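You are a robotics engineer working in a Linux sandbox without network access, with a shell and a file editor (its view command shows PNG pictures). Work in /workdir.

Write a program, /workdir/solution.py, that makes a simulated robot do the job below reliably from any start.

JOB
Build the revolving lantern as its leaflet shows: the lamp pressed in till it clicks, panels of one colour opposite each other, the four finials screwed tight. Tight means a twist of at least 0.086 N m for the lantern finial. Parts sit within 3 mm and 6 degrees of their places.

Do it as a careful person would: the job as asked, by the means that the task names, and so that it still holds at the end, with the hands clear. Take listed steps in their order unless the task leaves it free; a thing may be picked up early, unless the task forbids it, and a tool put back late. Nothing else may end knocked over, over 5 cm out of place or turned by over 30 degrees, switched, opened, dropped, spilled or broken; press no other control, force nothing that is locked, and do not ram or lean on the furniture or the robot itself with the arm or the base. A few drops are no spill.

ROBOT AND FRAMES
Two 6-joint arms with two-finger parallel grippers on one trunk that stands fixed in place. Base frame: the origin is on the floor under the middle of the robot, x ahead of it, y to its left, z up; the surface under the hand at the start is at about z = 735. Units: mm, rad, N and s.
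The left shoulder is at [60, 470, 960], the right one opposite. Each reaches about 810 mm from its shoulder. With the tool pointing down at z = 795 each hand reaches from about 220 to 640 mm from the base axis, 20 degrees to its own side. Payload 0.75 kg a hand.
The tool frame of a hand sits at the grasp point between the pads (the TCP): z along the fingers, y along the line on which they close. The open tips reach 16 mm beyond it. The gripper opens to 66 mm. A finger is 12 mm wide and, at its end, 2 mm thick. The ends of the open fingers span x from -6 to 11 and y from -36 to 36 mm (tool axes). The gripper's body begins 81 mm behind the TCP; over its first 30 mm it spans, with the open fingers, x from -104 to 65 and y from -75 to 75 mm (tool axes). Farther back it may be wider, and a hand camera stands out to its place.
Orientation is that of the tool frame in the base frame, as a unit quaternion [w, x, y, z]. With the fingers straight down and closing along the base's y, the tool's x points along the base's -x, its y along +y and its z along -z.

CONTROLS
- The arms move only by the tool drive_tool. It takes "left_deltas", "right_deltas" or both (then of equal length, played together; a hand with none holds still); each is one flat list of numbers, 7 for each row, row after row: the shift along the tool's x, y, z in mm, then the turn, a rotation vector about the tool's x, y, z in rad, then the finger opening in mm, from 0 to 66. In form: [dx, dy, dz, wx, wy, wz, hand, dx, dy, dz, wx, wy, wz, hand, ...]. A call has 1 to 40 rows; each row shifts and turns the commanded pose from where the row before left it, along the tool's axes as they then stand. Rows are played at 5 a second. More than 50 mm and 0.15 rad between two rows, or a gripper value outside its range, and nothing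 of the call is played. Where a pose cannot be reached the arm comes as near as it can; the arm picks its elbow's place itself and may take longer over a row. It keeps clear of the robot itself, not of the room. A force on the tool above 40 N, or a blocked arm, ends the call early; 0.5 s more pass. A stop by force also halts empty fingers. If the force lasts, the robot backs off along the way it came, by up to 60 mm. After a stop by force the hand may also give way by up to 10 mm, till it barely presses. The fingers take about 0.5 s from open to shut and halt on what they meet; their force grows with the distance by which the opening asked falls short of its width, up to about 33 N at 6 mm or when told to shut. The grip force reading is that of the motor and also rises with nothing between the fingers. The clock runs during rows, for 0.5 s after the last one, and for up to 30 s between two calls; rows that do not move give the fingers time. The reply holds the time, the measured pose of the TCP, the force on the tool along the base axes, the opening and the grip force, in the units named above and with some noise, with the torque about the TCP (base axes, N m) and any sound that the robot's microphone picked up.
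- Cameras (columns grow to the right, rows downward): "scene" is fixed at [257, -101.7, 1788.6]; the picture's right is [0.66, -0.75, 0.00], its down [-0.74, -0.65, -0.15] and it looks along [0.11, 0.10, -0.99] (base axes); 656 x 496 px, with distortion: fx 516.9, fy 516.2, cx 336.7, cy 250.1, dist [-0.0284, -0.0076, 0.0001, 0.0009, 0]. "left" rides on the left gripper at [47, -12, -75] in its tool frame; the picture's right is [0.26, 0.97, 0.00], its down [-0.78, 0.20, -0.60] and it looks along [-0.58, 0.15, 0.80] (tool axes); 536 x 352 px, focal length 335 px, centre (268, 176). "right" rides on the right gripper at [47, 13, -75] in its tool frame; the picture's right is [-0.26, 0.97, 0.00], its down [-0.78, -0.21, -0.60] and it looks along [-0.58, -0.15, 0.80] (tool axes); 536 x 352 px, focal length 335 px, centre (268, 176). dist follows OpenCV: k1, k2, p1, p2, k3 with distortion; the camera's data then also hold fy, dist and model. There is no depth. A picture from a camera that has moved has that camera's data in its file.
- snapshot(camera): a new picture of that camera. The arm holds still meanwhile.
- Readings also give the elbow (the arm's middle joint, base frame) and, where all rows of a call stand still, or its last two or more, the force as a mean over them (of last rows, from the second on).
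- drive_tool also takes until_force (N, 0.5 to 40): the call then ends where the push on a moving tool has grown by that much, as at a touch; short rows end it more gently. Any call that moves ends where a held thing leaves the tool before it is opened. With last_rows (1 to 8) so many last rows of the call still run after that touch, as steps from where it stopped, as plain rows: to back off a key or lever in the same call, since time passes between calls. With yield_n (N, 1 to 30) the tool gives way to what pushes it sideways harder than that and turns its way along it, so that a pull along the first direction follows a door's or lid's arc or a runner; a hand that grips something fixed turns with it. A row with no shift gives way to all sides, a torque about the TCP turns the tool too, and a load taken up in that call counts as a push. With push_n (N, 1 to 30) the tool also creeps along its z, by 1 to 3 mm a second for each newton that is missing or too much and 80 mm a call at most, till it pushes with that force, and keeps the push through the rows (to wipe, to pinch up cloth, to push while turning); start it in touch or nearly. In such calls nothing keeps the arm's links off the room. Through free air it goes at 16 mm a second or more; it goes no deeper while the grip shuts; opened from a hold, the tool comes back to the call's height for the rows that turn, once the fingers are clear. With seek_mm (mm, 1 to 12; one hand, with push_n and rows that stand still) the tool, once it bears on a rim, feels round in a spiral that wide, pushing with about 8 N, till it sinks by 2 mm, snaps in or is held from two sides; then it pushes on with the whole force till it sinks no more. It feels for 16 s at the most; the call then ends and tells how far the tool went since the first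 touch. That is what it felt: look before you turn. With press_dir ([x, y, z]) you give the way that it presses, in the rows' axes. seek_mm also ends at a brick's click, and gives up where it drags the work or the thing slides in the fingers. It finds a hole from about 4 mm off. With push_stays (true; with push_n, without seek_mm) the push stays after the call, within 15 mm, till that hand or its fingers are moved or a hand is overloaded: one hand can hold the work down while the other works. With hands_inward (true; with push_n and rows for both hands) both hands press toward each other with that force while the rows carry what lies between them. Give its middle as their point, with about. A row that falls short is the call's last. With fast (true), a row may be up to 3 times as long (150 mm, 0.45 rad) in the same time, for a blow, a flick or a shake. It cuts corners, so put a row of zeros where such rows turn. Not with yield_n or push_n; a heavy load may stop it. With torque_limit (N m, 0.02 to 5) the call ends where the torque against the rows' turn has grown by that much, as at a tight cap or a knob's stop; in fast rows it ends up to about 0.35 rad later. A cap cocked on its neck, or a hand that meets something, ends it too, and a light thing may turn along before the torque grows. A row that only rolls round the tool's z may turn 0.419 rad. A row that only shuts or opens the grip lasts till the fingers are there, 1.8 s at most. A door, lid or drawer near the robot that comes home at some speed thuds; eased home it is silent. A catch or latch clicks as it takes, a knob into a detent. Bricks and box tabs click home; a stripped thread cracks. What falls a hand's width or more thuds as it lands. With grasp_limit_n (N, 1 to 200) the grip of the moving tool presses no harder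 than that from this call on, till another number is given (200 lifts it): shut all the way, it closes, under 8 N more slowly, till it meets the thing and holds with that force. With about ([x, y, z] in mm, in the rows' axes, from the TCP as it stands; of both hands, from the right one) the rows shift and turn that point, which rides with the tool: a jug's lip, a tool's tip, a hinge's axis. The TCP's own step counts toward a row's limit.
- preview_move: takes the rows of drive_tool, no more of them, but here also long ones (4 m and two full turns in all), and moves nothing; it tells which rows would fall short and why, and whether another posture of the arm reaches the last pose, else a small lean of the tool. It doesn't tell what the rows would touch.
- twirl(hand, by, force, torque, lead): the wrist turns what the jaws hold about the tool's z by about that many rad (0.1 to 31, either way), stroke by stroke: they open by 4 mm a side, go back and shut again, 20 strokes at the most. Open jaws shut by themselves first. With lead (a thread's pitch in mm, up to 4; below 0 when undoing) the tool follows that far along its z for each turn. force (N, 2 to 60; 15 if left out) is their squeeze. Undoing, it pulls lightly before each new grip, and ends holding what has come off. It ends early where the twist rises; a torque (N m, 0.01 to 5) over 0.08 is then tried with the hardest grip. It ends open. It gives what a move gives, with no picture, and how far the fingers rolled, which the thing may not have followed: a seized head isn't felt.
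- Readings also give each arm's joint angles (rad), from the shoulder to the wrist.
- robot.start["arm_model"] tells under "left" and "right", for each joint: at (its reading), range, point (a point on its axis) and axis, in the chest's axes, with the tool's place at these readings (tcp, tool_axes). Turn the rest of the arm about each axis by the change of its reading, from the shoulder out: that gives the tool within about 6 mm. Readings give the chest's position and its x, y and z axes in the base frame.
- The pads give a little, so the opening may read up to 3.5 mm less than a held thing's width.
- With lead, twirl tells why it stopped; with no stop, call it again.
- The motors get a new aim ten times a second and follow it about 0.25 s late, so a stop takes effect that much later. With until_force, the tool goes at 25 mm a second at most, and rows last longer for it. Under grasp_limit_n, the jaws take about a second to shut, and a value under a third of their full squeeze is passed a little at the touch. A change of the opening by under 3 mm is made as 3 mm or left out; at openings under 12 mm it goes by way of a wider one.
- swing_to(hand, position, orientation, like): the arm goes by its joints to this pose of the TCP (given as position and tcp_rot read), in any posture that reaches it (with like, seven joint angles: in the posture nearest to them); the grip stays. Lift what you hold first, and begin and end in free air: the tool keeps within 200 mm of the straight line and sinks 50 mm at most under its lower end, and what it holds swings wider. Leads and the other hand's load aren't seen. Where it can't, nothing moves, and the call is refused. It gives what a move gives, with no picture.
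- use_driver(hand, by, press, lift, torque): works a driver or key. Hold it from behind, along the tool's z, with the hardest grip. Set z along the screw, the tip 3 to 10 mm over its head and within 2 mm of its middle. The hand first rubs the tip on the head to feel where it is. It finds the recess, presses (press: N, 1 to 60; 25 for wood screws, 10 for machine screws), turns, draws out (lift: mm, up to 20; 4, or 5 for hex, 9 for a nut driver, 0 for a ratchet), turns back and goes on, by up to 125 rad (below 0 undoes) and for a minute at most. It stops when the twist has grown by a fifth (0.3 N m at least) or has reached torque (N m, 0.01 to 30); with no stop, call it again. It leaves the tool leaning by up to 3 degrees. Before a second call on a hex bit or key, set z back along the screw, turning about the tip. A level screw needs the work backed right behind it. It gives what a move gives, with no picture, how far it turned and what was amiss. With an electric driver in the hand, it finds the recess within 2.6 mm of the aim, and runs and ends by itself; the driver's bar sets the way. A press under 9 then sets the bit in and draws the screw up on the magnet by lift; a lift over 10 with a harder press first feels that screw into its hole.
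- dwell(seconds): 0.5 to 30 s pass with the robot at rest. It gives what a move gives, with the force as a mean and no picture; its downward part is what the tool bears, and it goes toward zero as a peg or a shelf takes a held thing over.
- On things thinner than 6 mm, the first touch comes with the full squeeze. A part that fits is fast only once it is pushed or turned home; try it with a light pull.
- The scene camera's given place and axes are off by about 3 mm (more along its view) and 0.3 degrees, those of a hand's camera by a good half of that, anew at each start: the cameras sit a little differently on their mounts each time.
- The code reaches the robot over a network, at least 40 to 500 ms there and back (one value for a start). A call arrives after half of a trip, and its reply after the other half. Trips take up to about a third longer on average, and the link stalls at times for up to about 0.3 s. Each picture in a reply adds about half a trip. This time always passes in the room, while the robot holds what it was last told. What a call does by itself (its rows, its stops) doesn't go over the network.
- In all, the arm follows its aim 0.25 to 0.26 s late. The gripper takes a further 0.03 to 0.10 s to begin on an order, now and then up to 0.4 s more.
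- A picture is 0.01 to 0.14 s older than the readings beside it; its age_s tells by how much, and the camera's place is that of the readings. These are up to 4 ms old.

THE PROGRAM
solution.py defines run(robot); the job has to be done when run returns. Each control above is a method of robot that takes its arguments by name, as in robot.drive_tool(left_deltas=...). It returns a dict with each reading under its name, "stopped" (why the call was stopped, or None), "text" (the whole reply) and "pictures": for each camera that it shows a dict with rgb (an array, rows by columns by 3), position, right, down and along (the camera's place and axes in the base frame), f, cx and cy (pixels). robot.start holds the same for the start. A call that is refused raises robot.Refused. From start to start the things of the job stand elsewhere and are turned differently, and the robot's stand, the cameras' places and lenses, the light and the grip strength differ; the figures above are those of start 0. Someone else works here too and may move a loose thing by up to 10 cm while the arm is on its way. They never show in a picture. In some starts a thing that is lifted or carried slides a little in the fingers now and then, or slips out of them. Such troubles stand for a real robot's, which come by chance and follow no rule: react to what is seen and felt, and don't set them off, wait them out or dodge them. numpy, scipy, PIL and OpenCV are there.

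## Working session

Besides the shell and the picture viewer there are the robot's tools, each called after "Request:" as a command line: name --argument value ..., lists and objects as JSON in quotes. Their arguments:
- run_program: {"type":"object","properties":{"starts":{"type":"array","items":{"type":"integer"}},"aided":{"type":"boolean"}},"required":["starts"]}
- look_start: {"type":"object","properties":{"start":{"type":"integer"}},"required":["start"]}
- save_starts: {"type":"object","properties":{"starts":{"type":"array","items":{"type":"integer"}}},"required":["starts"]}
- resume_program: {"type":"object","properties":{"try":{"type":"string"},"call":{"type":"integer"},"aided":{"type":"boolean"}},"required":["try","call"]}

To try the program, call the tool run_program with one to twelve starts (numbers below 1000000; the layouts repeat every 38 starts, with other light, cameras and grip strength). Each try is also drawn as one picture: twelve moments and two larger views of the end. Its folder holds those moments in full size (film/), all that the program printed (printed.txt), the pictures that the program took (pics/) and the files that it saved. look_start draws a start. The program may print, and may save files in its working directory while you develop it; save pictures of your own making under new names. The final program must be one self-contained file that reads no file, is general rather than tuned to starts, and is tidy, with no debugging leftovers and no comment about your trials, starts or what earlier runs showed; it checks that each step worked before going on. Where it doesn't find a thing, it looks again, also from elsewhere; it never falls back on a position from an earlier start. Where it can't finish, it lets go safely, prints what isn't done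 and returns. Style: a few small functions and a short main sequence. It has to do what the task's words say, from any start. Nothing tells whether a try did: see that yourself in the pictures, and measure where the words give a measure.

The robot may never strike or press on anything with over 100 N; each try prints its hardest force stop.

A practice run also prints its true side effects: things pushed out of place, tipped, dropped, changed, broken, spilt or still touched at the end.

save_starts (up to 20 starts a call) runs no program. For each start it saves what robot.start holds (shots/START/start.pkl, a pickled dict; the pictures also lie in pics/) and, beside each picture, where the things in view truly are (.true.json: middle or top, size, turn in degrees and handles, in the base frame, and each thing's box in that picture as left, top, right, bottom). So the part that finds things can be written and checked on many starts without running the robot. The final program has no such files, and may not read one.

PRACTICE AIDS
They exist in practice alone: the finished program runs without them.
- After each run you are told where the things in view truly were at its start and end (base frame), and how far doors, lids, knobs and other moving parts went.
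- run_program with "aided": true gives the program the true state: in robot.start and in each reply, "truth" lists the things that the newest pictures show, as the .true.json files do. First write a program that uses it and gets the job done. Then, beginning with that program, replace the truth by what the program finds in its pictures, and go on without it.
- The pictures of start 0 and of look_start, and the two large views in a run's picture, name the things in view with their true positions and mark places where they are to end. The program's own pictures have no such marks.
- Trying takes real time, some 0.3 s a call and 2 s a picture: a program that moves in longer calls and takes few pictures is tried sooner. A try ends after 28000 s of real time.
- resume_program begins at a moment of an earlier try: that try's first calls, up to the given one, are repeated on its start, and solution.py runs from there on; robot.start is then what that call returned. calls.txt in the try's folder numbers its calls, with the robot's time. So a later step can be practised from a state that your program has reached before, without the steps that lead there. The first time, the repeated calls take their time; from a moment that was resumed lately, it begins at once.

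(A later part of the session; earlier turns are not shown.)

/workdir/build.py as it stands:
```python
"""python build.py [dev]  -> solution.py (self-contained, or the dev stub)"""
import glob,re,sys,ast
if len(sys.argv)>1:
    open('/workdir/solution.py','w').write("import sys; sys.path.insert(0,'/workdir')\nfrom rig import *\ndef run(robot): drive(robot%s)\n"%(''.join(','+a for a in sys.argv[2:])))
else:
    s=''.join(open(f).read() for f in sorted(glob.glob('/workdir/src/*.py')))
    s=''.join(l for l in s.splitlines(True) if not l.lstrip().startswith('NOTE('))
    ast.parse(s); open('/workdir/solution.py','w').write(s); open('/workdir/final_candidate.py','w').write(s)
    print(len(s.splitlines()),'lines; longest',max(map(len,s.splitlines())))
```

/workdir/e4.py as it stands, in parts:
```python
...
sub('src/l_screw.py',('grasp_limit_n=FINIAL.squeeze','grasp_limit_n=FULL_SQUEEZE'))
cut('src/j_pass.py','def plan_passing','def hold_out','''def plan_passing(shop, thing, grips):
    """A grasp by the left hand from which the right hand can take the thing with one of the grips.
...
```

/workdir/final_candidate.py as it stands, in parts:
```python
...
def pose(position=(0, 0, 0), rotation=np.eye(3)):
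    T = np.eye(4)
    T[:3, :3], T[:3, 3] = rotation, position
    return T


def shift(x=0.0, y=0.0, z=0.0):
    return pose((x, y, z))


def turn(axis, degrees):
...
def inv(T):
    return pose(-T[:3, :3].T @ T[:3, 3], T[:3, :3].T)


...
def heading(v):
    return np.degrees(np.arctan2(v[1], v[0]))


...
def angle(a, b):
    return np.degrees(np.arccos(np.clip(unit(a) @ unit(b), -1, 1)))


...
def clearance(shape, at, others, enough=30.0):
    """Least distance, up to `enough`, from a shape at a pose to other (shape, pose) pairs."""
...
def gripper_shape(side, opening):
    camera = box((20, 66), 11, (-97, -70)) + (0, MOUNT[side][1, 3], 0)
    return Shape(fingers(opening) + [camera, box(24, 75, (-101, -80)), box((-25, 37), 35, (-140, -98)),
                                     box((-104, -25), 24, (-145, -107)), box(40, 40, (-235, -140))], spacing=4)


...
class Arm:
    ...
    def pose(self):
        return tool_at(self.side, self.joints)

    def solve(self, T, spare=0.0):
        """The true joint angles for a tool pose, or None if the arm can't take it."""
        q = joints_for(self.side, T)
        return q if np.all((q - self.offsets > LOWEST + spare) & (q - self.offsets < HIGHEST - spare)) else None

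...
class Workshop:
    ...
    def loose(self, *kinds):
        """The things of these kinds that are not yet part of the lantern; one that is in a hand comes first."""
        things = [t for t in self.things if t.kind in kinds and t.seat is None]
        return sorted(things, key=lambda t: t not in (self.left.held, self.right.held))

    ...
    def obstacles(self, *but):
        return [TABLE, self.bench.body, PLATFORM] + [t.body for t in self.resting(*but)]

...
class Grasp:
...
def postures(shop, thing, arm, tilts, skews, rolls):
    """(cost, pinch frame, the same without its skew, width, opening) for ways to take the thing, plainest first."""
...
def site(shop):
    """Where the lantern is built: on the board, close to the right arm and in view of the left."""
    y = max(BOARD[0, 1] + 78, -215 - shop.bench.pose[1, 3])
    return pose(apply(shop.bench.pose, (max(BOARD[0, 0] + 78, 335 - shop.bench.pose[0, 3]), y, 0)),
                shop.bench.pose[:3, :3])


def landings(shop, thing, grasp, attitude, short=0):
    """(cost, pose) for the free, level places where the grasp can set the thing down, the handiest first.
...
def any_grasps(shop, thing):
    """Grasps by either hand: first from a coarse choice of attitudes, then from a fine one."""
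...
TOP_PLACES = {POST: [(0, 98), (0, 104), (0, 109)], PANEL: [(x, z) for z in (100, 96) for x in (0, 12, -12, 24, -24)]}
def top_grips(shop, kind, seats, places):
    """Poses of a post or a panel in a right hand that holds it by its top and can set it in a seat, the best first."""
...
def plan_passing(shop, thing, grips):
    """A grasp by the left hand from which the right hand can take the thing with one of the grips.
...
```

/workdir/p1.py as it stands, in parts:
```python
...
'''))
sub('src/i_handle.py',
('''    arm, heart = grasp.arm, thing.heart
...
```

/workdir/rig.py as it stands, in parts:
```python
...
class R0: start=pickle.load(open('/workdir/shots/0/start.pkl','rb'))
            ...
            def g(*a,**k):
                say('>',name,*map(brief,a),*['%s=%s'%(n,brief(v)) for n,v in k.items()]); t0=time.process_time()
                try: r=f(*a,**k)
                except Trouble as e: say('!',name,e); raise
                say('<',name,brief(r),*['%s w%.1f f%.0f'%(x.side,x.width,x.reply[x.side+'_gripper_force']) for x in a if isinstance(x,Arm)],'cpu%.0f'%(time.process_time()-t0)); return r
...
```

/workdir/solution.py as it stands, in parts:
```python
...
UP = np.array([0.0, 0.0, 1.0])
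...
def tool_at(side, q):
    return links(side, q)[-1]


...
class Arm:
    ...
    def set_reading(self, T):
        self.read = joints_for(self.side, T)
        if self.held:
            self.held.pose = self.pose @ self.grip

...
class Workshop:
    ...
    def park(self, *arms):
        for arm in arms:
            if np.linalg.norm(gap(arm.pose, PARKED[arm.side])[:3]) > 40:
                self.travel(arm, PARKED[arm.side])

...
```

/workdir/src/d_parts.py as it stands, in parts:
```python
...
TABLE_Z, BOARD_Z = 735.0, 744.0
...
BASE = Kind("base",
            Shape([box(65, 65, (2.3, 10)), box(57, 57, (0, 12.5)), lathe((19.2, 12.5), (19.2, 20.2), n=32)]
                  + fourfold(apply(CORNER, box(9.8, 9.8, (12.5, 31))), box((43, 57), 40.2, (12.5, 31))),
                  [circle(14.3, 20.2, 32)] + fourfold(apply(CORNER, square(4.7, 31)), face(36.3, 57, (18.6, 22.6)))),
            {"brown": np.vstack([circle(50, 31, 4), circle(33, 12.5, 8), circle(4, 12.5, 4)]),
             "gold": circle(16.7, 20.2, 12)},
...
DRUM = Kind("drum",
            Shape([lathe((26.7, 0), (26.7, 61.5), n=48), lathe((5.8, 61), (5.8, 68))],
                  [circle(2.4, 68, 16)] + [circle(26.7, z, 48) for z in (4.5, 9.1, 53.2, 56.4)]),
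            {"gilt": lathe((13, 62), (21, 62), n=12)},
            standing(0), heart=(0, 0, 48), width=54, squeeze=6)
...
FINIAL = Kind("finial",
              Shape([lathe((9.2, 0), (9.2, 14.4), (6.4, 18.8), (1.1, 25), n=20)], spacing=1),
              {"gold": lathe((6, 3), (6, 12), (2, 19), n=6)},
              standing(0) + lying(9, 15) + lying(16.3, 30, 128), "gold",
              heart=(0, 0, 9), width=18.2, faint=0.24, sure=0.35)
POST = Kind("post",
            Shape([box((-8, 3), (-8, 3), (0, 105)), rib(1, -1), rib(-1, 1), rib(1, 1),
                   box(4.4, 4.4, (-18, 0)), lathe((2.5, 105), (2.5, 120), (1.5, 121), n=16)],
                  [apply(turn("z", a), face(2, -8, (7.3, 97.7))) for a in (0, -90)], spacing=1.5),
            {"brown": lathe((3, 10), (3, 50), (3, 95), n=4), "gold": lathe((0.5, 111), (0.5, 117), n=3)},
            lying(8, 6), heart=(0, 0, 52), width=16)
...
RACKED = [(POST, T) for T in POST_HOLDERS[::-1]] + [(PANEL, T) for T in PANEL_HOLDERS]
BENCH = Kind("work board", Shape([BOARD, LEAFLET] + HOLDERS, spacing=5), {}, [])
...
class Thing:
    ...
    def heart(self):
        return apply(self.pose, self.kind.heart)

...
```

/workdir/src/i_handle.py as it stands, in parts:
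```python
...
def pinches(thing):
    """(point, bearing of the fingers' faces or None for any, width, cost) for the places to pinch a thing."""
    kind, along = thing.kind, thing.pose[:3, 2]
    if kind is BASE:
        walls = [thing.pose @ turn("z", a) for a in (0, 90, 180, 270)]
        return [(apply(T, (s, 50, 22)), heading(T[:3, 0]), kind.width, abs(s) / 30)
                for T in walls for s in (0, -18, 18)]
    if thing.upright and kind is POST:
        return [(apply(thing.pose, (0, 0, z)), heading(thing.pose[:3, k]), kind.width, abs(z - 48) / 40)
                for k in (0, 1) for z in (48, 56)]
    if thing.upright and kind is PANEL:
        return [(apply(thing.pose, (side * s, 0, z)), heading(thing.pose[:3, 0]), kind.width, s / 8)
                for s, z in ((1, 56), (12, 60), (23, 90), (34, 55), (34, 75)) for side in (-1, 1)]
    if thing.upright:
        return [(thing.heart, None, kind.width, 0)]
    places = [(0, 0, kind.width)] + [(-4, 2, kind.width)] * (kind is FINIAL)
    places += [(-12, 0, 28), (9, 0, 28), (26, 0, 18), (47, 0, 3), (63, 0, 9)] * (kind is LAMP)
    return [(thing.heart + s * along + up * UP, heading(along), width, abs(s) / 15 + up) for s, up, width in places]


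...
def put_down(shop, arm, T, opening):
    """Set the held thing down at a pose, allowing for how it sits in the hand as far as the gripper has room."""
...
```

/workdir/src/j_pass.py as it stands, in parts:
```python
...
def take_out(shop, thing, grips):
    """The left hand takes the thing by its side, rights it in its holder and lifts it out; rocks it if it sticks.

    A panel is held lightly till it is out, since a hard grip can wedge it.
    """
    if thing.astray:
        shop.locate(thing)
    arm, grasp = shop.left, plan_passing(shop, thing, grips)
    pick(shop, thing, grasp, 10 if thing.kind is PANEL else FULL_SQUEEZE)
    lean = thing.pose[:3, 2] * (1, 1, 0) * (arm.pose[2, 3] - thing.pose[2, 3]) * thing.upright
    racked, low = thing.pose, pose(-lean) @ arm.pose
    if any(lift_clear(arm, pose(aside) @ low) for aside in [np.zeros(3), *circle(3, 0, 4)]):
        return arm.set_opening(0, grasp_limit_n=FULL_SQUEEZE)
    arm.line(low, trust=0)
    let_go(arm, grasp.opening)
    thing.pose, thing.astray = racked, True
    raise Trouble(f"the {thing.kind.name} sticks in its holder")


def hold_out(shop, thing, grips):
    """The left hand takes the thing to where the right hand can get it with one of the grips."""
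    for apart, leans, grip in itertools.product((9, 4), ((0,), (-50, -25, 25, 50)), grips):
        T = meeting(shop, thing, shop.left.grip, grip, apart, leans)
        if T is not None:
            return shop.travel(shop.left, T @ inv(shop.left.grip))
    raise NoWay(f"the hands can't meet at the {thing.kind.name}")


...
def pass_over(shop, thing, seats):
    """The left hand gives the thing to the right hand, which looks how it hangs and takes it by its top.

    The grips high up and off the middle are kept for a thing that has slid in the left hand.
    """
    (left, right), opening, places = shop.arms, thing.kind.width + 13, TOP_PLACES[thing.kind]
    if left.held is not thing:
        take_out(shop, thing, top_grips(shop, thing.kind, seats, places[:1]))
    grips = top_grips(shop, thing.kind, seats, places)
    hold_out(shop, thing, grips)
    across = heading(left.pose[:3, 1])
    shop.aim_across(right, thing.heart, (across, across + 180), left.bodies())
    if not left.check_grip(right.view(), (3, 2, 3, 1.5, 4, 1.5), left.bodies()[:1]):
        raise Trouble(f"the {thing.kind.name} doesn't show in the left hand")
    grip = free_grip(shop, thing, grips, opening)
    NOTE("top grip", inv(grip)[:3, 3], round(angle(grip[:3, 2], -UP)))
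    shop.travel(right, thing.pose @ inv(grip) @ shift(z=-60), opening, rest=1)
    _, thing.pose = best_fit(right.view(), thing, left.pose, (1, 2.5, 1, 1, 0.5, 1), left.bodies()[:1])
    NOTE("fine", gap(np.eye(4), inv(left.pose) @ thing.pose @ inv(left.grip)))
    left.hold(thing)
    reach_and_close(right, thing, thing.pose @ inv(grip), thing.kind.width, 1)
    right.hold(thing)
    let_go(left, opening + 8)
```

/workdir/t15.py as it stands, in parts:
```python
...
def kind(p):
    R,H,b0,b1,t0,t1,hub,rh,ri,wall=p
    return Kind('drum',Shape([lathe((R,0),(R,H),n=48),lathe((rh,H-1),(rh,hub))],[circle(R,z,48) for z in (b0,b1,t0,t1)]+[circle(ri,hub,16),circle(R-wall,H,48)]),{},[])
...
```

View /workdir/a105.png

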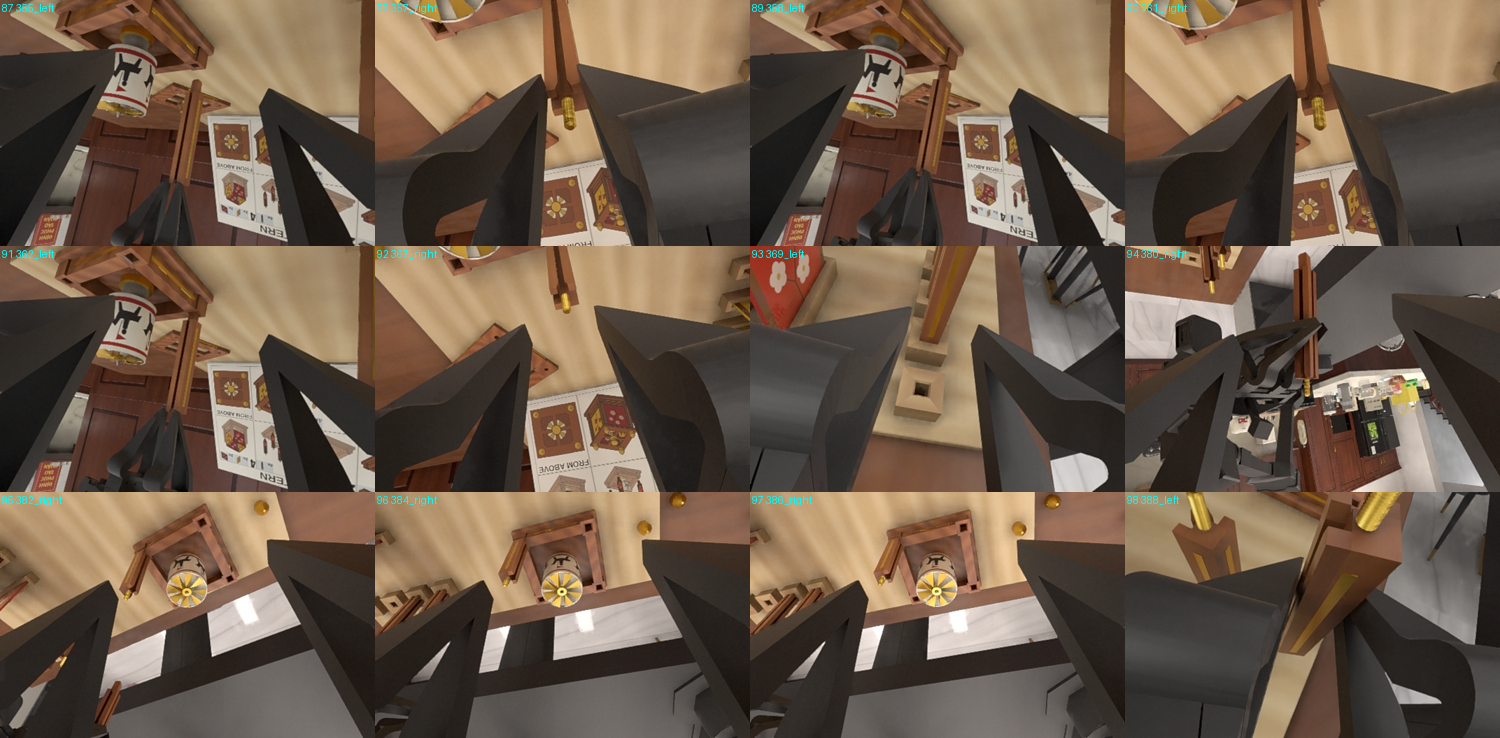

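View /workdir/a99.png

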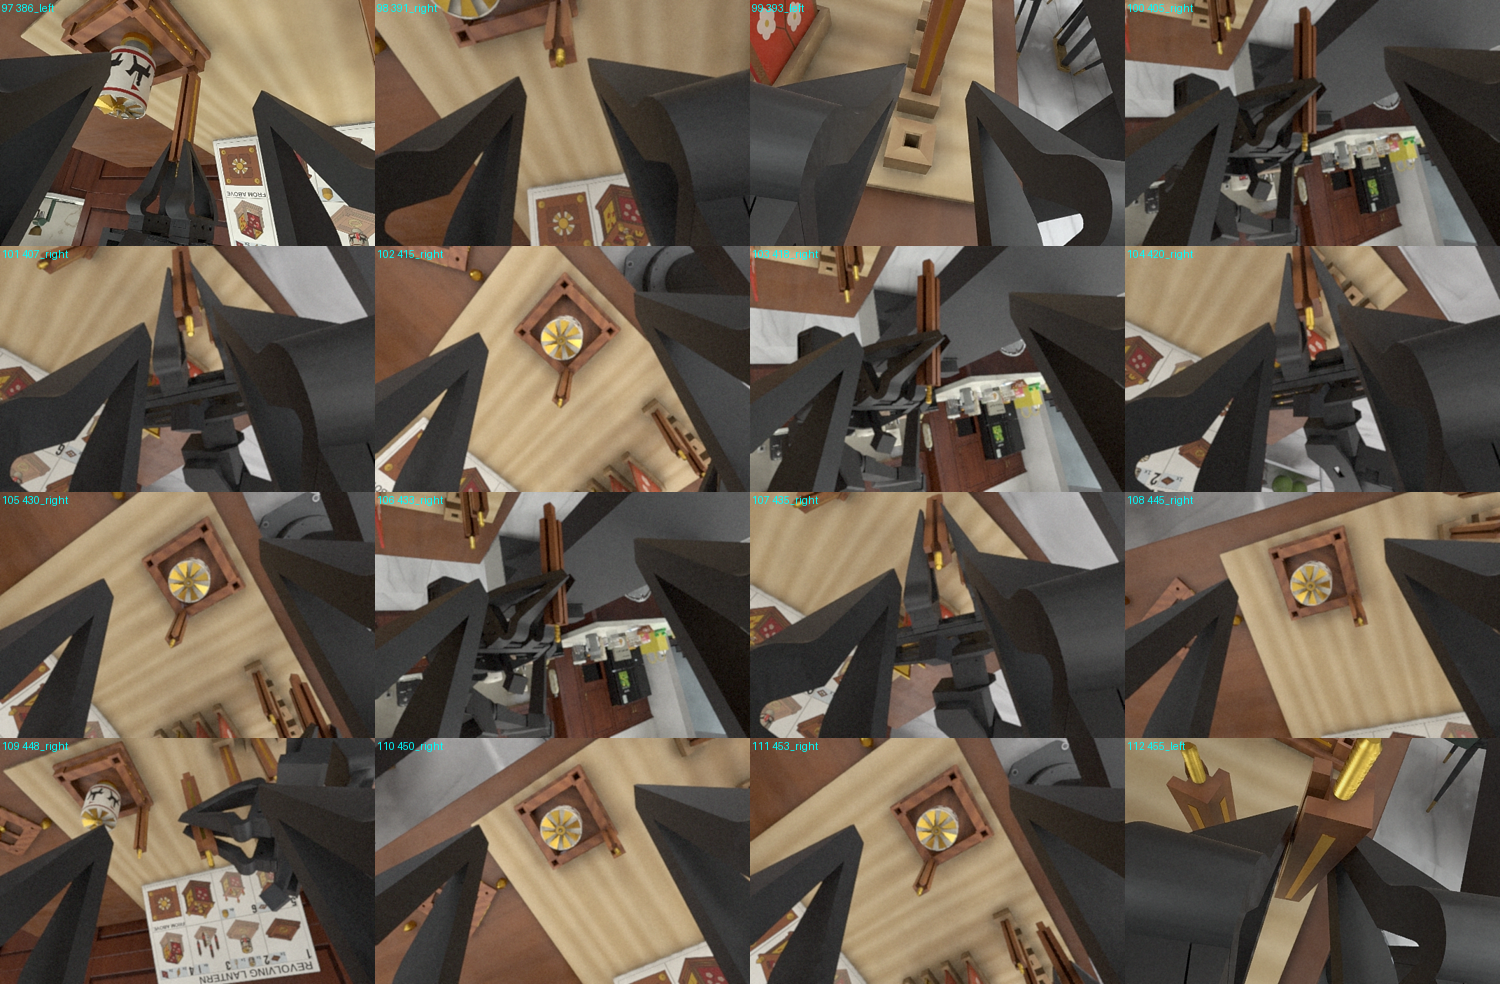

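View /workdir/a135.png

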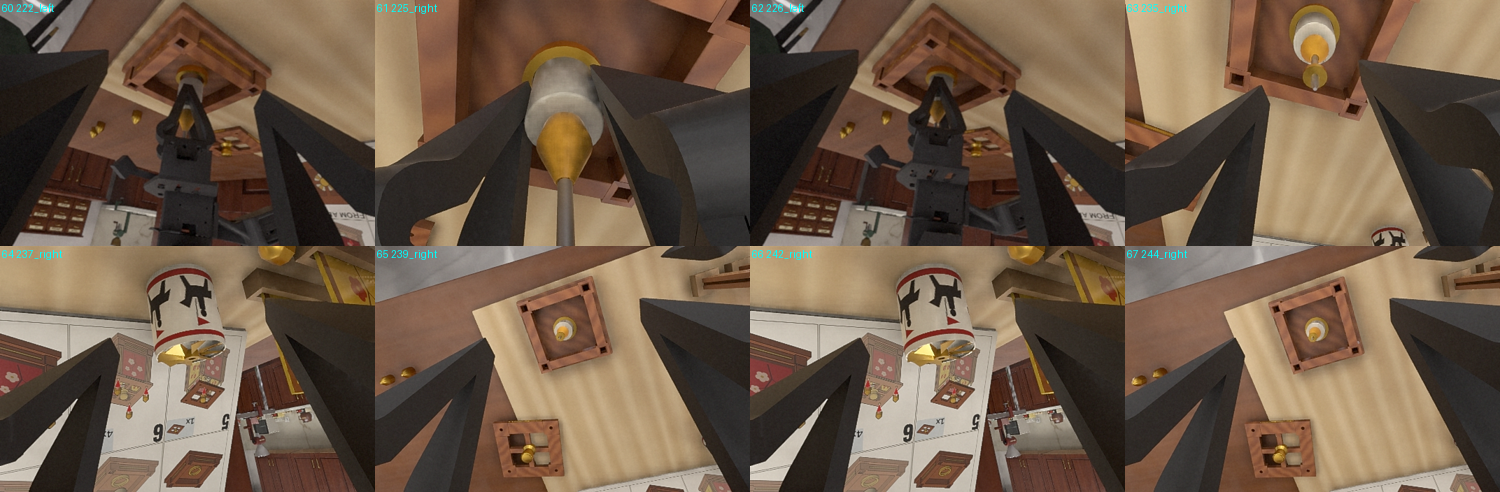

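View /workdir/a102.png

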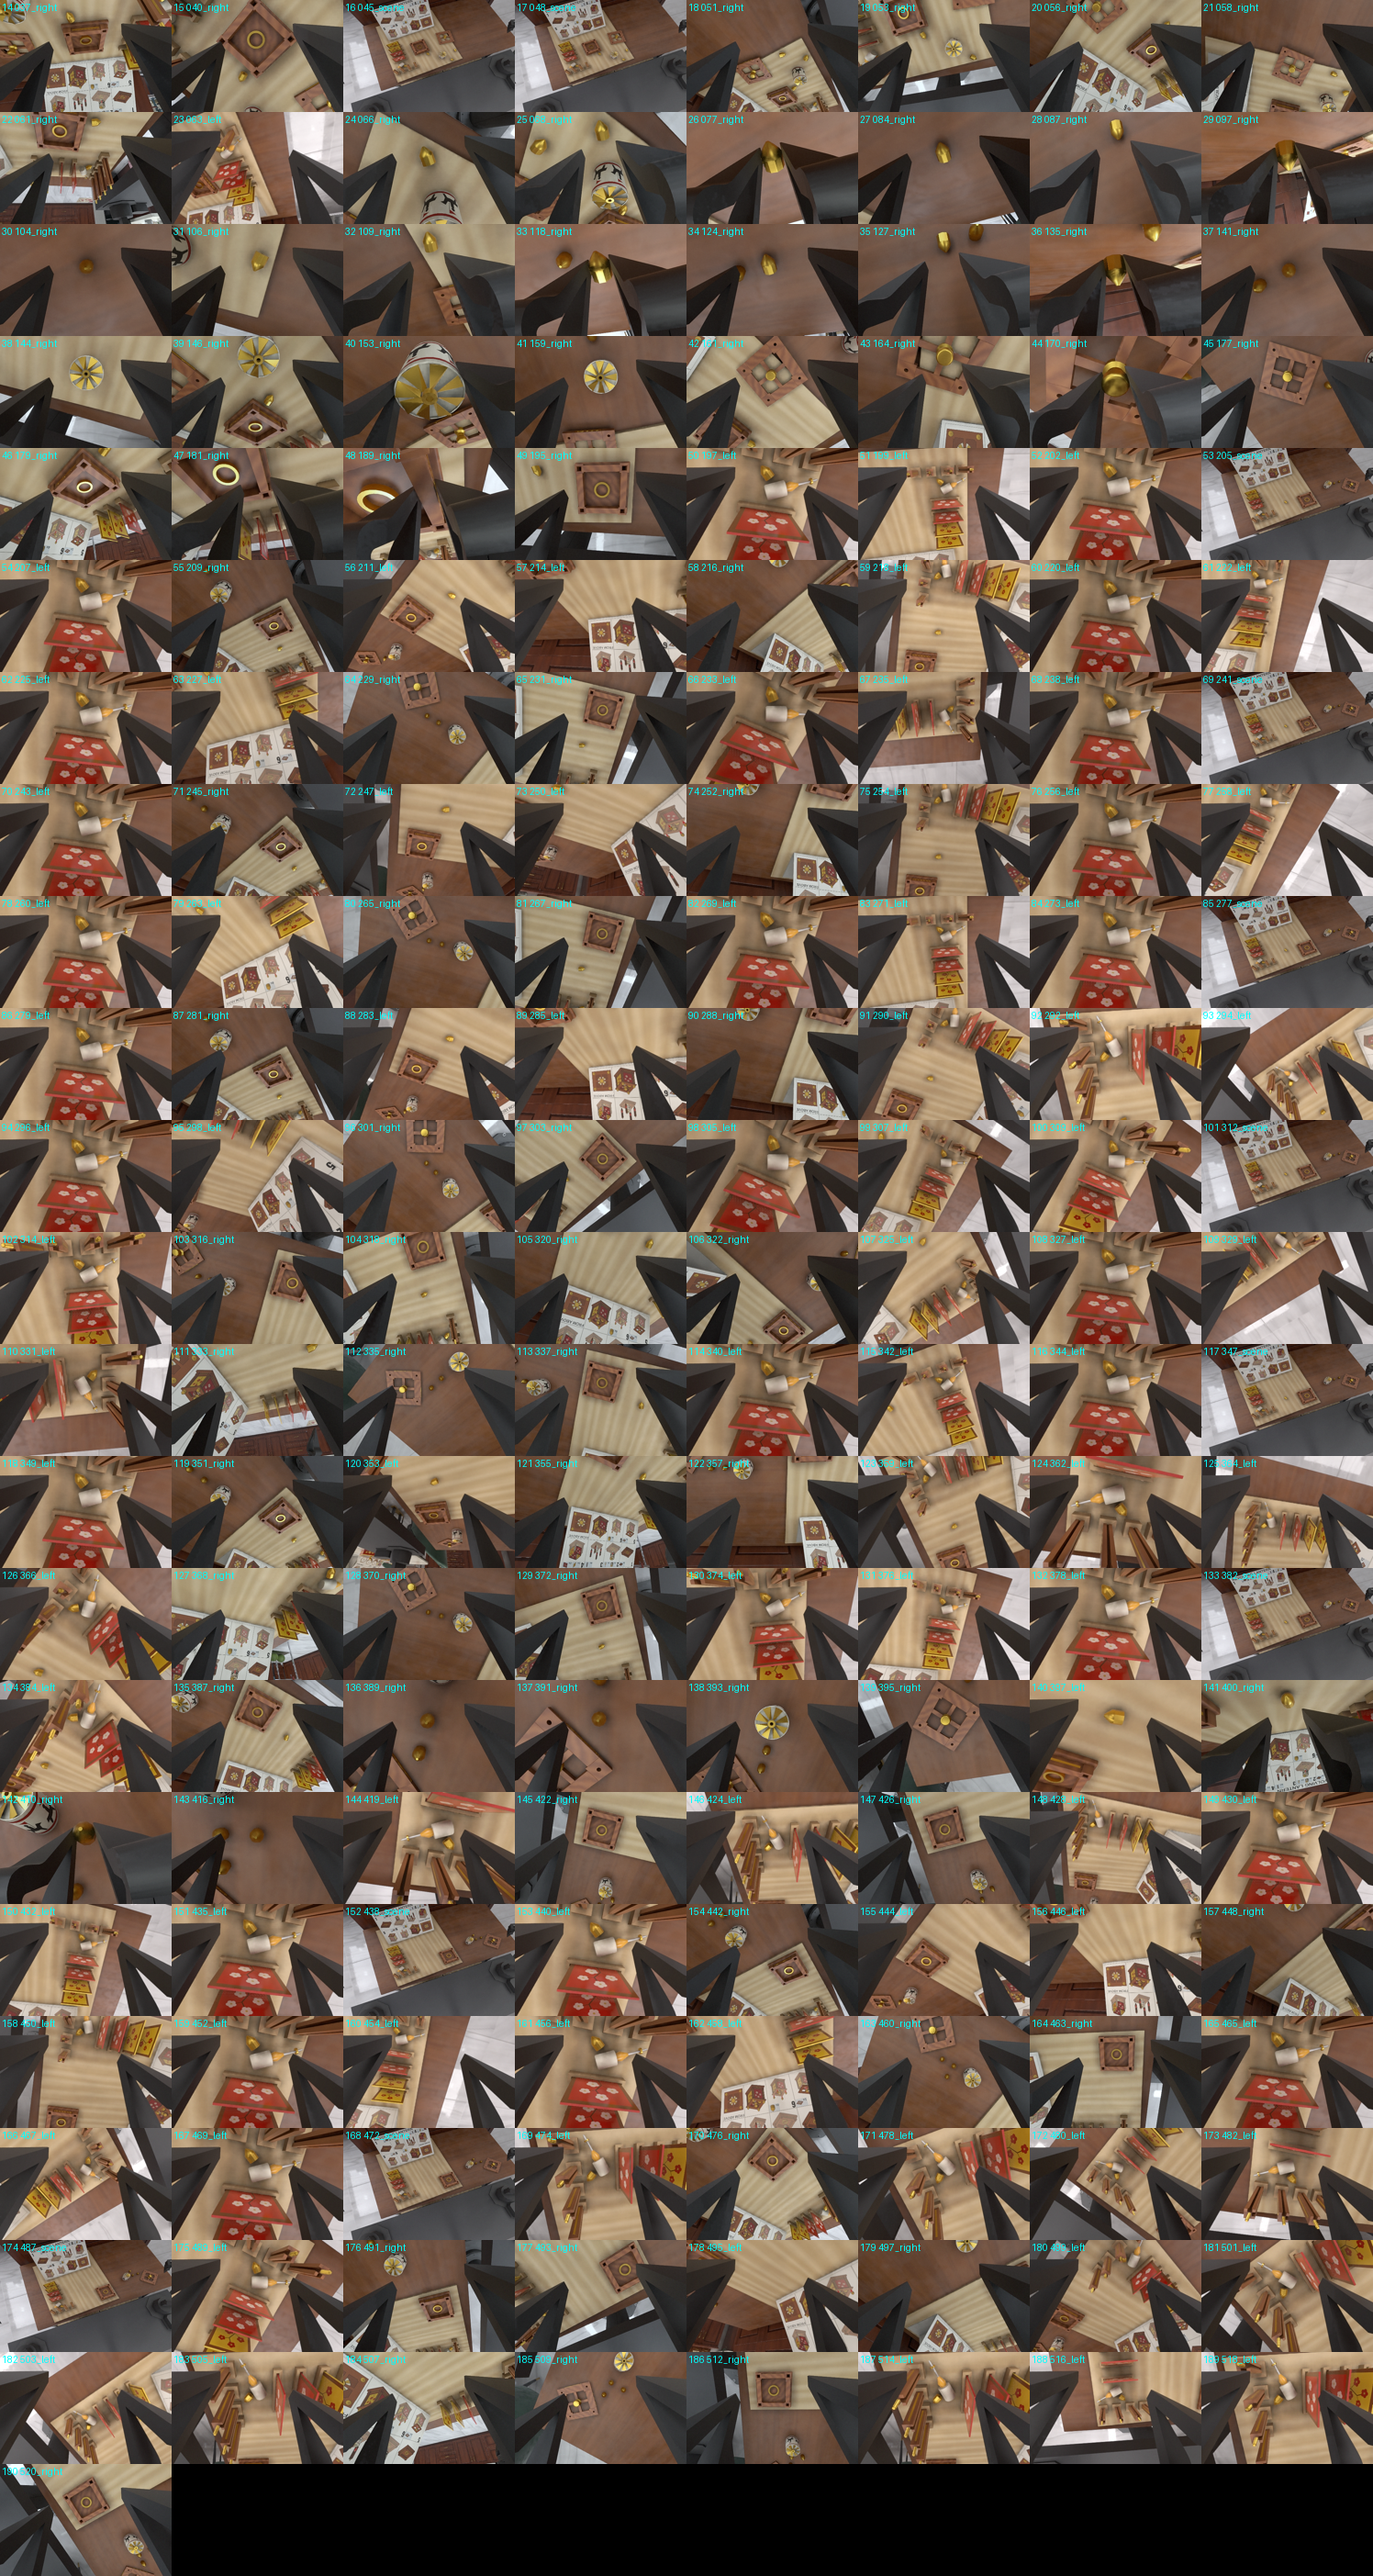

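```bash
cd /workdir && sed -n '/^ROOF = /,$p' src/d_parts.py | cut -c1-150 | head -90; cat > t60.py <<'EOF'
from t37 import *
import time
def mk(bx,by,yaw,extra):
    shop=Workshop(R0); P=shift(bx,by,BOARD_Z)@turn('z',yaw)
    shop.bench=Thing(BENCH,P); shop.things=[Thing(k,P@T) for k,T in RACKED]+extra
    b=Thing(BASE,site(shop)); b.seat=np.eye(4); shop.things.append(b)
    return shop
def post(a):
    bx,by,yaw,up=a
    shop=mk(bx,by,yaw,[]); ps=shop.loose(POST); p=ps[1]; shop.things.remove(ps[0])
    seat=turn('z',90)@shift(50,50,31)@turn('z',180); g=top_grips(shop,POST,[seat],TOP_PLACES[POST][:1])
    t=time.time(); gr=plan_passing(shop,p,g); arm=shop.left
    arm.held=p; arm.grip=gr.grip@shift(z=-up); arm.width=14
    grasp=Grasp(arm,arm.pose,arm.grip,14,28); goal=next(landings(shop,p,grasp,POST.rests[-1]),None)
    if goal is None: return a,'no landing'
    arm.held=None; p.pose=goal[1]
    try: g2=plan_passing(shop,p,g); r='ok tool in post %s dir %s'%(inv(g2.grip)[:3,3].round(),inv(g2.grip)[:3,2].round(2))
    except Trouble as e: r=str(e)
    return a,inv(gr.grip)[:3,3].round(),inv(gr.grip)[:3,2].round(2),p.heart.round(),round(heading(p.pose[:3,2])),r,round(time.time()-t)
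def drum(a):
    dx,dy=a; d=Thing(DRUM,shift(648+dx,4+dy,BOARD_Z)); f=Thing(FINIAL,shift(578,32,753)@turn('z',-9)@turn('y',90)@pose(-np.array(FINIAL.heart)))
    shop=mk(368+dx,dy,4,[d,f]); t=time.time()
    G=list(itertools.islice(any_grasps(shop,d),3)); return a,[(g.arm.side,g.tool[:3,2].round(2)) for g in G],round(time.time()-t)
def job(a): return globals()[a[0]](a[1])
if __name__=='__main__':
    with mp.Pool(2) as pool:
        for s in pool.imap(job,[('post',(380,-3,0,25)),('post',(370,3,2,25)),('drum',(0,0)),('drum',(6,6)),('drum',(10,-6)),('post',(310,60,0,25))]): print(s,flush=True)
EOF
timeout 70 python t60.py
```

```text
ROOF = Kind("roof",
            Shape(fourfold(box((35, 65), (35, 65), (0, 8)), box((40, 65), 35, (0, 8)))
                  + [box(40, 5, (0, 8)), box(5, 40, (0, 8)), lathe((12.5, 8), (7.5, 15)),
                     lathe((7.5, 15), (7.5, 20)), lathe((10, 20), (12, 22), (12, 30), (10, 32))],
                  fourfold(apply(CORNER, circle(3.3, 8, 12)))),
            {"brown": np.vstack([circle(52, 8, 12), square(58, 8)]), "gold": lathe((5, 30), (5, 15), n=4)},
            standing(*range(0, 90, 4)), heart=(0, 0, 25), width=24)
DRUM = Kind("drum",
            Shape([lathe((26.7, 0), (26.7, 61.5), n=48), lathe((5.8, 61), (5.8, 68))],
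                  [circle(2.4, 68, 16)] + [circle(26.7, z, 48) for z in (4.5, 9.1, 53.2, 56.4)]),
            {"gilt": lathe((13, 62), (21, 62), n=12)},
            standing(0), heart=(0, 0, 48), width=54, squeeze=6)
LAMP = Kind("lamp",
            Shape([lathe((13, 0), (14, 1), (14, 36), (13, 37)), lathe((7, 37), (9, 47), (2.7, 60.5), n=16),
                   lathe((1.35, 60.5), (1.35, 93), (0.3, 97), n=12), lathe((4.7, 83.5), (4.7, 86.5), n=16)],
                  spacing=1.5),
            {"white": lathe((7, 7), (7, 18), (7, 30), n=4), "gold": lathe((2, 45), (2, 52), n=4)},
            standing(0) + lying(14, 8), heart=(0, 0, 22), width=28)
FINIAL = Kind("finial",
              Shape([lathe((9.2, 0), (9.2, 14.4), (6.4, 18.8), (1.1, 25), n=20)], spacing=1),
              {"gold": lathe((6, 3), (6, 12), (2, 19), n=6)},
              standing(0) + lying(9, 15) + lying(16.3, 30, 128), "gold",
              heart=(0, 0, 9), width=18.2, faint=0.24, sure=0.35)
POST = Kind("post",
            Shape([box((-8, 3), (-8, 3), (0, 105)), rib(1, -1), rib(-1, 1), rib(1, 1),
                   box(4.4, 4.4, (-18, 0)), lathe((2.5, 105), (2.5, 120), (1.5, 121), n=16)],
                  [apply(turn("z", a), face(2, -8, (7.3, 97.7))) for a in (0, -90)], spacing=1.5),
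            {"brown": lathe((3, 10), (3, 50), (3, 95), n=4), "gold": lathe((0.5, 111), (0.5, 117), n=3)},
            lying(8, 6), heart=(0, 0, 52), width=16)
PANEL = Kind("panel",
             Shape([box(46.5, 1.5, (0, 103))], [face(39.6, y, (6.9, 96)) for y in (-1.5, 1.5)]),
             {"vivid": np.vstack([box(x, (0, 0), (15, 88))[[0, 1, 4, 5]] for x in (10, 32)])},
             [T @ turn("z", 90) for T in lying(1.5, 6)[:30]], heart=(0, 0, 51.5), width=3, sure=0.6, good=0.87)
HOLDERS = [box(16, (50 * k - 16, 50 * k + 16), (0, 20)) for k in range(4)]
HOLDERS += [apply(T, box(55, 6.5, (0, 17.5))) for T in PANEL_HOLDERS]
RACKED = [(POST, T) for T in POST_HOLDERS[::-1]] + [(PANEL, T) for T in PANEL_HOLDERS]
BENCH = Kind("work board", Shape([BOARD, LEAFLET] + HOLDERS, spacing=5), {}, [])
TOWER = Shape([box(65, 65, (0, 170))], spacing=5)
RACKS = Kind("racks",
             Shape([BOARD] + HOLDERS + [apply(T, box(8, 8, (0, 105))) for T in POST_HOLDERS]
                   + [apply(T, PANEL.shape.corners) for T in PANEL_HOLDERS], spacing=5),
             {"brown": np.vstack([apply(T, POST.marks["brown"]) for T in POST_HOLDERS]),
              "vivid": np.vstack([apply(T, PANEL.marks["vivid"]) for T in PANEL_HOLDERS]),
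              "wood": np.array([(x, y, 0) for x in (-66, 150, 300) for y in (-361, -200, 172)], float)},
             standing(*np.arange(-8, 8.1, 1)))


def distance_apart(kind, A, B):
    """How far the farthest corner of a kind moves between two poses."""
    return np.linalg.norm(apply(A, kind.shape.corners) - apply(B, kind.shape.corners), axis=1).max()


@dataclass(eq=False)
class Thing:
    kind: Kind
    pose: np.ndarray
    seat: np.ndarray = None
    red: bool = False
    astray: bool = False

    @property
    def body(self):
        return self.kind.shape, self.pose

    @property
    def heart(self):
        return apply(self.pose, self.kind.heart)

    @property
    def solids(self):
        return moved(self.pose, self.kind.shape.solids)

    @property
    def upright(self):
        return angle(self.pose[:3, 2], UP) < 25

    @property
    def likenesses(self):
        """Its pose and, for a finial, the pose end for end, which looks much the same."""
        return [self.pose] + [self.pose @ shift(z=24) @ turn("y", 180)] * (self.kind is FINIAL)
((380, -3, 0, 25), 'no landing')
((370, 3, 2, 25), 'no landing')
((0, 0), [('right', array([ 0.75,  0.43, -0.5 ])), ('right', array([ 0.71,  0.44, -0.55])), ('right', array([ 0.73,  0.42, -0.53]))], 1)
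((6, 6), [], 1)
((10, -6), [], 1)
((310, 60, 0, 25), 'no landing')
```

```bash
cd /workdir && python - <<'EOF'
def sub(p,a,b):
    s=open(p).read(); assert s.count(a)==1,(p,a,s.count(a)); open(p,'w').write(s.replace(a,b))
sub('src/d_parts.py',"    astray: bool = False\n","    astray: bool = False\n    holder: np.ndarray = None\n")
sub('src/j_pass.py',"    racked, low = thing.pose, pose(-lean) @ arm.pose\n","""    racked, low = thing.pose, pose(-lean) @ arm.pose
    if thing.upright:
        thing.holder = pose(racked[:3, 3]) @ turn("z", heading(racked[:3, 0]))
""")
sub('src/j_pass.py',"def hold_out(shop",'''def put_back(shop, thing):
    """The left hand stands the thing in its holder again, so that it can take it with a better grip."""
    shop.park(shop.right)
    put_down(shop, shop.left, thing.holder, round(thing.kind.width + 13))
    thing.astray, shop.setbacks = True, 0


def hold_out(shop''')
sub('src/j_pass.py',"    if left.held is not thing:\n        take_out","    if left.held is thing and shop.setbacks >= 3 and thing.holder is not None:\n        put_back(shop, thing)\n    if left.held is not thing:\n        take_out")
sub('src/i_handle.py',"        return [(thing.heart, None, kind.width, 0)]\n","        return [(thing.heart + up * UP, None, kind.width, abs(up)) for up in ((0, 7, -12, -24) if kind is DRUM else (0,))]\n")
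EOF
sed -i "s/for s in pool.imap(job,.*/for s in pool.imap(job,[('drum',a) for a in [(0,0),(3,3),(6,6),(10,-6),(6,0),(12,6)]]): print(s,flush=True)/" t60.py; timeout 40 python t60.py
for r in runs/047_start*; do python - "$r" <<'EOF'
import sys,glob,os,time
t=[os.path.getmtime(f) for f in glob.glob(sys.argv[1]+'/pics/*')]+[os.path.getmtime(sys.argv[1]+'/solution.py')]
print(sys.argv[1],len(t)//2,time.strftime('%H:%M',time.gmtime(min(t))),time.strftime('%H:%M',time.gmtime(max(t))))
EOF
done; sed -n '/def solve/,/def follow/p;/def check_grip/,$p' src/f_arm.py | head -90
```

```text
((0, 0), [('right', array([ 0.75,  0.43, -0.5 ])), ('right', array([ 0.71,  0.44, -0.55])), ('right', array([ 0.75,  0.43, -0.5 ]))], 0)
((3, 3), [('right', array([ 0.75,  0.43, -0.5 ])), ('right', array([ 0.76,  0.44, -0.47])), ('right', array([ 0.58,  0.67, -0.46]))], 2)
((6, 6), [], 4)
((10, -6), [('right', array([ 0.75,  0.43, -0.5 ])), ('right', array([ 0.61,  0.61, -0.5 ])), ('right', array([ 0.6 ,  0.6 , -0.53]))], 2)
((6, 0), [('right', array([ 0.76,  0.44, -0.47])), ('right', array([ 0.75,  0.45, -0.48])), ('right', array([ 0.61,  0.63, -0.48]))], 2)
((12, 6), [], 4)
runs/047_start101 254 00:00 08:07
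runs/047_start102 191 00:00 08:08
runs/047_start103 255 00:00 08:07
runs/047_start104 291 00:00 08:07
runs/047_start105 99 00:00 08:07
runs/047_start106 286 00:00 08:07
runs/047_start107 245 00:00 08:07
runs/047_start108 322 00:00 08:07
runs/047_start135 68 00:00 08:07
runs/047_start97 262 00:00 08:08
runs/047_start99 113 00:00 08:07
    def solve(self, T, spare=0.0):
        """The true joint angles for a tool pose, or None if the arm can't take it."""
        q = joints_for(self.side, T)
        return q if np.all((q - self.offsets > LOWEST + spare) & (q - self.offsets < HIGHEST - spare)) else None

    def bodies(self, q=None, opening=None):
        frames = links(self.side, self.joints if q is None else q)
        bodies = [(gripper_shape(self.side, round(opening or self.opening)), frames[6]), (FOREARM_SHAPE, frames[2])]
        return bodies + ([(self.held.kind.shape, frames[6] @ self.grip)] if self.held else [])

    def take_in(self, reply):
        w, x, y, z = reply[self.side + "_tcp_rot"]
        self.set_reading(pose(reply[self.side + "_position"], Rotation.from_quat([x, y, z, w]).as_matrix()))
        self.reply, self.width = reply, reply[self.side + "_grip_width"]
        self.sounds.append(reply.get("heard") or "")

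    def set_reading(self, T):
        self.read = joints_for(self.side, T)
        if self.held:
            self.held.pose = self.pose @ self.grip

    def anchor(self):
        """Take the command to lie where it would hold the arm at its reading."""
        self.aim = self.read + lag(self.side, self.read, 0)

    def hold(self, thing):
        self.held, self.grip = thing, inv(self.pose) @ thing.pose

    def view(self):
        picture = self.robot.snapshot(camera=self.side)["pictures"][self.side]
        self.set_reading(camera_of(picture) @ inv(MOUNT[self.side]))
        view = View(picture, self.pose @ self.mount, [(finger_shape(round(self.width)), self.pose)])
        view.blind |= view.covered(moved(self.pose, fingers(self.width, root=box(27, (4, 32), (-46, -50)))), 2)
        return view

    def fit_held(self, view, slack=IN_HAND, around=(), first=None):
        """Fit the held thing, which may have slid or swung between the pads. Gives the share and the pose."""
        def starts():
            yield from first or [self.held.pose]
            if self.held.kind is PANEL:
                yield from search_plane(view, self.held)[:5]
            yield from (shift(z=-drop) @ self.held.pose for drop in (5, -5, 10, 15))

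        found, T = best_fit(view, self.held, self.pose, slack, around, starts())
        NOTE("grip", self.held.kind.name, round(found, 2), gap(np.eye(4), inv(self.pose) @ T @ inv(self.grip)), (apply(T, self.held.kind.heart) - self.held.heart).round(1))
        return found, T

    def check_grip(self, view, slack=IN_HAND, around=()):
    def check_grip(self, view, slack=IN_HAND, around=()):
        """Measure how the held thing sits, and which way round unless it is seen end on. Gives whether it showed."""
        """Measure how the held thing sits, and which way round unless it is seen end on. Gives whether it showed."""
        sidelong = 35 < angle(self.held.pose[:3, 2], view.camera[:3, 3] - self.held.heart) < 145
        sidelong = 35 < angle(self.held.pose[:3, 2], view.camera[:3, 3] - self.held.heart) < 145
        found, T = self.fit_held(view, slack, around, self.held.likenesses if sidelong else None)
        found, T = self.fit_held(view, slack, around, self.held.likenesses if sidelong else None)
        if found > self.held.kind.sure:
        if found > self.held.kind.sure:
            self.held.pose = T
            self.held.pose = T
            self.hold(self.held)
            self.hold(self.held)
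        return found > self.held.kind.sure
        return found > self.held.kind.sure


    def play(self, rows, **options):
    def play(self, rows, **options):
        for first in range(0, len(rows), 40):
        for first in range(0, len(rows), 40):
            deltas = [float(v) for row in rows[first:first + 40] for v in (*row, self.opening)]
            deltas = [float(v) for row in rows[first:first + 40] for v in (*row, self.opening)]
            try:
            try:
                self.take_in(self.robot.drive_tool(**{self.side + "_deltas": deltas}, **options))
                self.take_in(self.robot.drive_tool(**{self.side + "_deltas": deltas}, **options))
            except self.robot.Refused as refusal:
            except self.robot.Refused as refusal:
                self.anchor()
                self.anchor()
                raise Trouble(f"a move of the {self.side} arm was refused: {refusal}") from refusal
                raise Trouble(f"a move of the {self.side} arm was refused: {refusal}") from refusal
            if self.held and self.width < 0.3:
            if self.held and self.width < 0.3:
                thing, self.held = self.held, None
                thing, self.held = self.held, None
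                thing.pose, thing.astray = pose(UP * (BOARD_Z - thing.heart[2])) @ thing.pose, True
                thing.pose, thing.astray = pose(UP * (BOARD_Z - thing.heart[2])) @ thing.pose, True
                self.anchor()
                self.anchor()
                raise Trouble(f"the {thing.kind.name} slipped from the {self.side} hand")
```

```bash
cd /workdir && for n in 036 037 038 039 040 041 042 043 044 045 046 047; do echo "$n n=$(ls -d runs/${n}_* | wc -l) $(for d in runs/${n}_*; do stat -c %y $d/calls.txt | cut -c12-16; done | sort | sed -n '1p;$p' | tr '\n' ' ') calls=$(cat runs/${n}_*/calls.txt | wc -l)"; done; ls -lt --time-style=+%H:%M *.py old | awk '{print $6,$7}' | head -50 | tr '\n' ';'
```

```text
036 n=1 00:00 00:00  calls=1218
037 n=12 00:00 00:00  calls=12231
038 n=1 00:00 00:00  calls=25
039 n=12 00:00 00:00  calls=12255
040 n=1 00:00 00:00  calls=731
041 n=4 00:00 00:00  calls=4125
042 n=12 00:00 00:00  calls=11529
043 n=1 00:00 00:00  calls=153
044 n=1 00:00 00:00  calls=154
045 n=12 00:00 00:00  calls=11800
046 n=12 00:00 00:00  calls=11920
047 n=11 00:00 00:00  calls=8829
```

```bash
cd /workdir && cat > t61.py <<'EOF'
from t60 import *
def job(a):
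    dx,dy=a; d=Thing(DRUM,shift(648+dx,4+dy,BOARD_Z)); shop=mk(368+dx,dy,4,[d]); arm=shop.right; obs=shop.obstacles(d); out=[]
    for arm in shop.arms:
      for _,fr,st,w,op in postures(shop,d,arm,range(30,76,4),(0,),range(-40,41,8)):
        for back in (6,13):
            Ts=[fr@shift(z=-back-k) for k in (0,23,46,70)]
            if all(arm.solve(T,.01) is not None for T in Ts):
                g=gripper_shape(arm.side,op)
                c=(min(clearance(g,T,obs[2:],9) for T in Ts)-4,min(clearance(g,T,obs[:2],9) for T in Ts)-1.2,min(clearance(g,T,[d.body],9) for T in Ts)-1)
                out.append((round(min(c),1),arm.side,np.round(c,1),round(fr[2,3]-BOARD_Z),back,round(angle(fr[:3,2],-UP)),round(heading(fr[:3,2])),round(fr[2,1],2)))
    return a,len(out),sorted(out,key=lambda o:-o[0])[:5]
if __name__=='__main__':
    with mp.Pool(2) as pool:
        for s in pool.imap(job,[(6,6),(12,6)]): print(s[0],s[1],*s[2],sep='\n',flush=True)
EOF
timeout 60 python t61.py
```

```text
(6, 6)
177
(np.float64(-12.5), 'left', array([-12.5,   7.8,   5.3]), 55, 13, 54, -45, np.float64(0.0))
(np.float64(-12.5), 'left', array([-12.5,   7.8,  -5.4]), 55, 13, 55, -24, np.float64(0.64))
(np.float64(-13.3), 'left', array([-13.3,   7.8,   0.2]), 55, 13, 54, -26, np.float64(0.41))
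(np.float64(-13.3), 'left', array([-13.3,   7.8,  -2.4]), 55, 13, 54, -33, np.float64(0.53))
(np.float64(-13.4), 'left', array([-13.4,   7.8,   1.8]), 55, 13, 52, -47, np.float64(0.28))
(12, 6)
59
(np.float64(-13.3), 'left', array([-13.3,   7.8,  -2.4]), 55, 13, 54, -33, np.float64(0.53))
(np.float64(-13.8), 'left', array([-13.8,   7.8,   0.1]), 55, 13, 58, -29, np.float64(0.41))
(np.float64(-14.3), 'left', array([-14.3,   7.8,   0.2]), 55, 13, 54, -41, np.float64(0.41))
(np.float64(-15.1), 'left', array([-15.1,   7.8,  -5.7]), 55, 13, 58, -28, np.float64(0.64))
(np.float64(-16.0), 'left', array([-16. ,   7.8,   2.1]), 55, 13, 59, -25, np.float64(-0.28))
```

```bash
cd /workdir && cat > t62.py <<'EOF'
from t60 import *
shop=mk(380,-3,0,[]); ps=shop.loose(POST); p=ps[1]; shop.things.remove(ps[0])
seat=turn('z',90)@shift(50,50,31)@turn('z',180); g=top_grips(shop,POST,[seat],TOP_PLACES[POST][:1])
gr=plan_passing(shop,p,g); arm=shop.left; racked=p.pose
p.holder=pose(racked[:3,3])@turn('z',heading(racked[:3,0])); print(np.abs(p.holder-racked).max())
arm.held=p; arm.grip=gr.grip@shift(0,0,0); arm.grip=arm.grip@shift(z=-24); arm.width=14; arm.opening=0
log=[]
def follow(a): return lambda path,rest=0:(a.set_reading(tool_at(a.side,path[-1])),log.append((a.side,'follow',len(path))))
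for a in shop.arms:
    a.follow=follow(a); a.view=lambda:None; a.check_grip=lambda v:True; a.set_opening=lambda w,**k:log.append(('open',w))
    a.line=(lambda a:lambda T,**k:(a.set_reading(T),log.append(('line',T[:3,3].round()))))(a)
arm.set_reading(shift(0,-100,160)@gr.tool); shop.setbacks=4
h.put_back(shop,p); print(log,arm.held,p.astray,shop.setbacks,gr.tool[:3,3].round())
EOF
timeout 60 python t62.py && python build.py && python lint.py | grep -v "unused local"; cp solution.py old/solution_048.py; cp -r src old/src048
```

```text
0.0
[('right', 'follow', 13), ('left', 'follow', 8), ('line', array([380., 103., 846.])), ('line', array([380., 103., 838.])), ('open', 29), ('line', array([380., 167., 864.]))] None True 0 [380. 103. 814.]
2030 lines; longest 122
unused globals {'run'}
unused methods []
long lines [1210]
```

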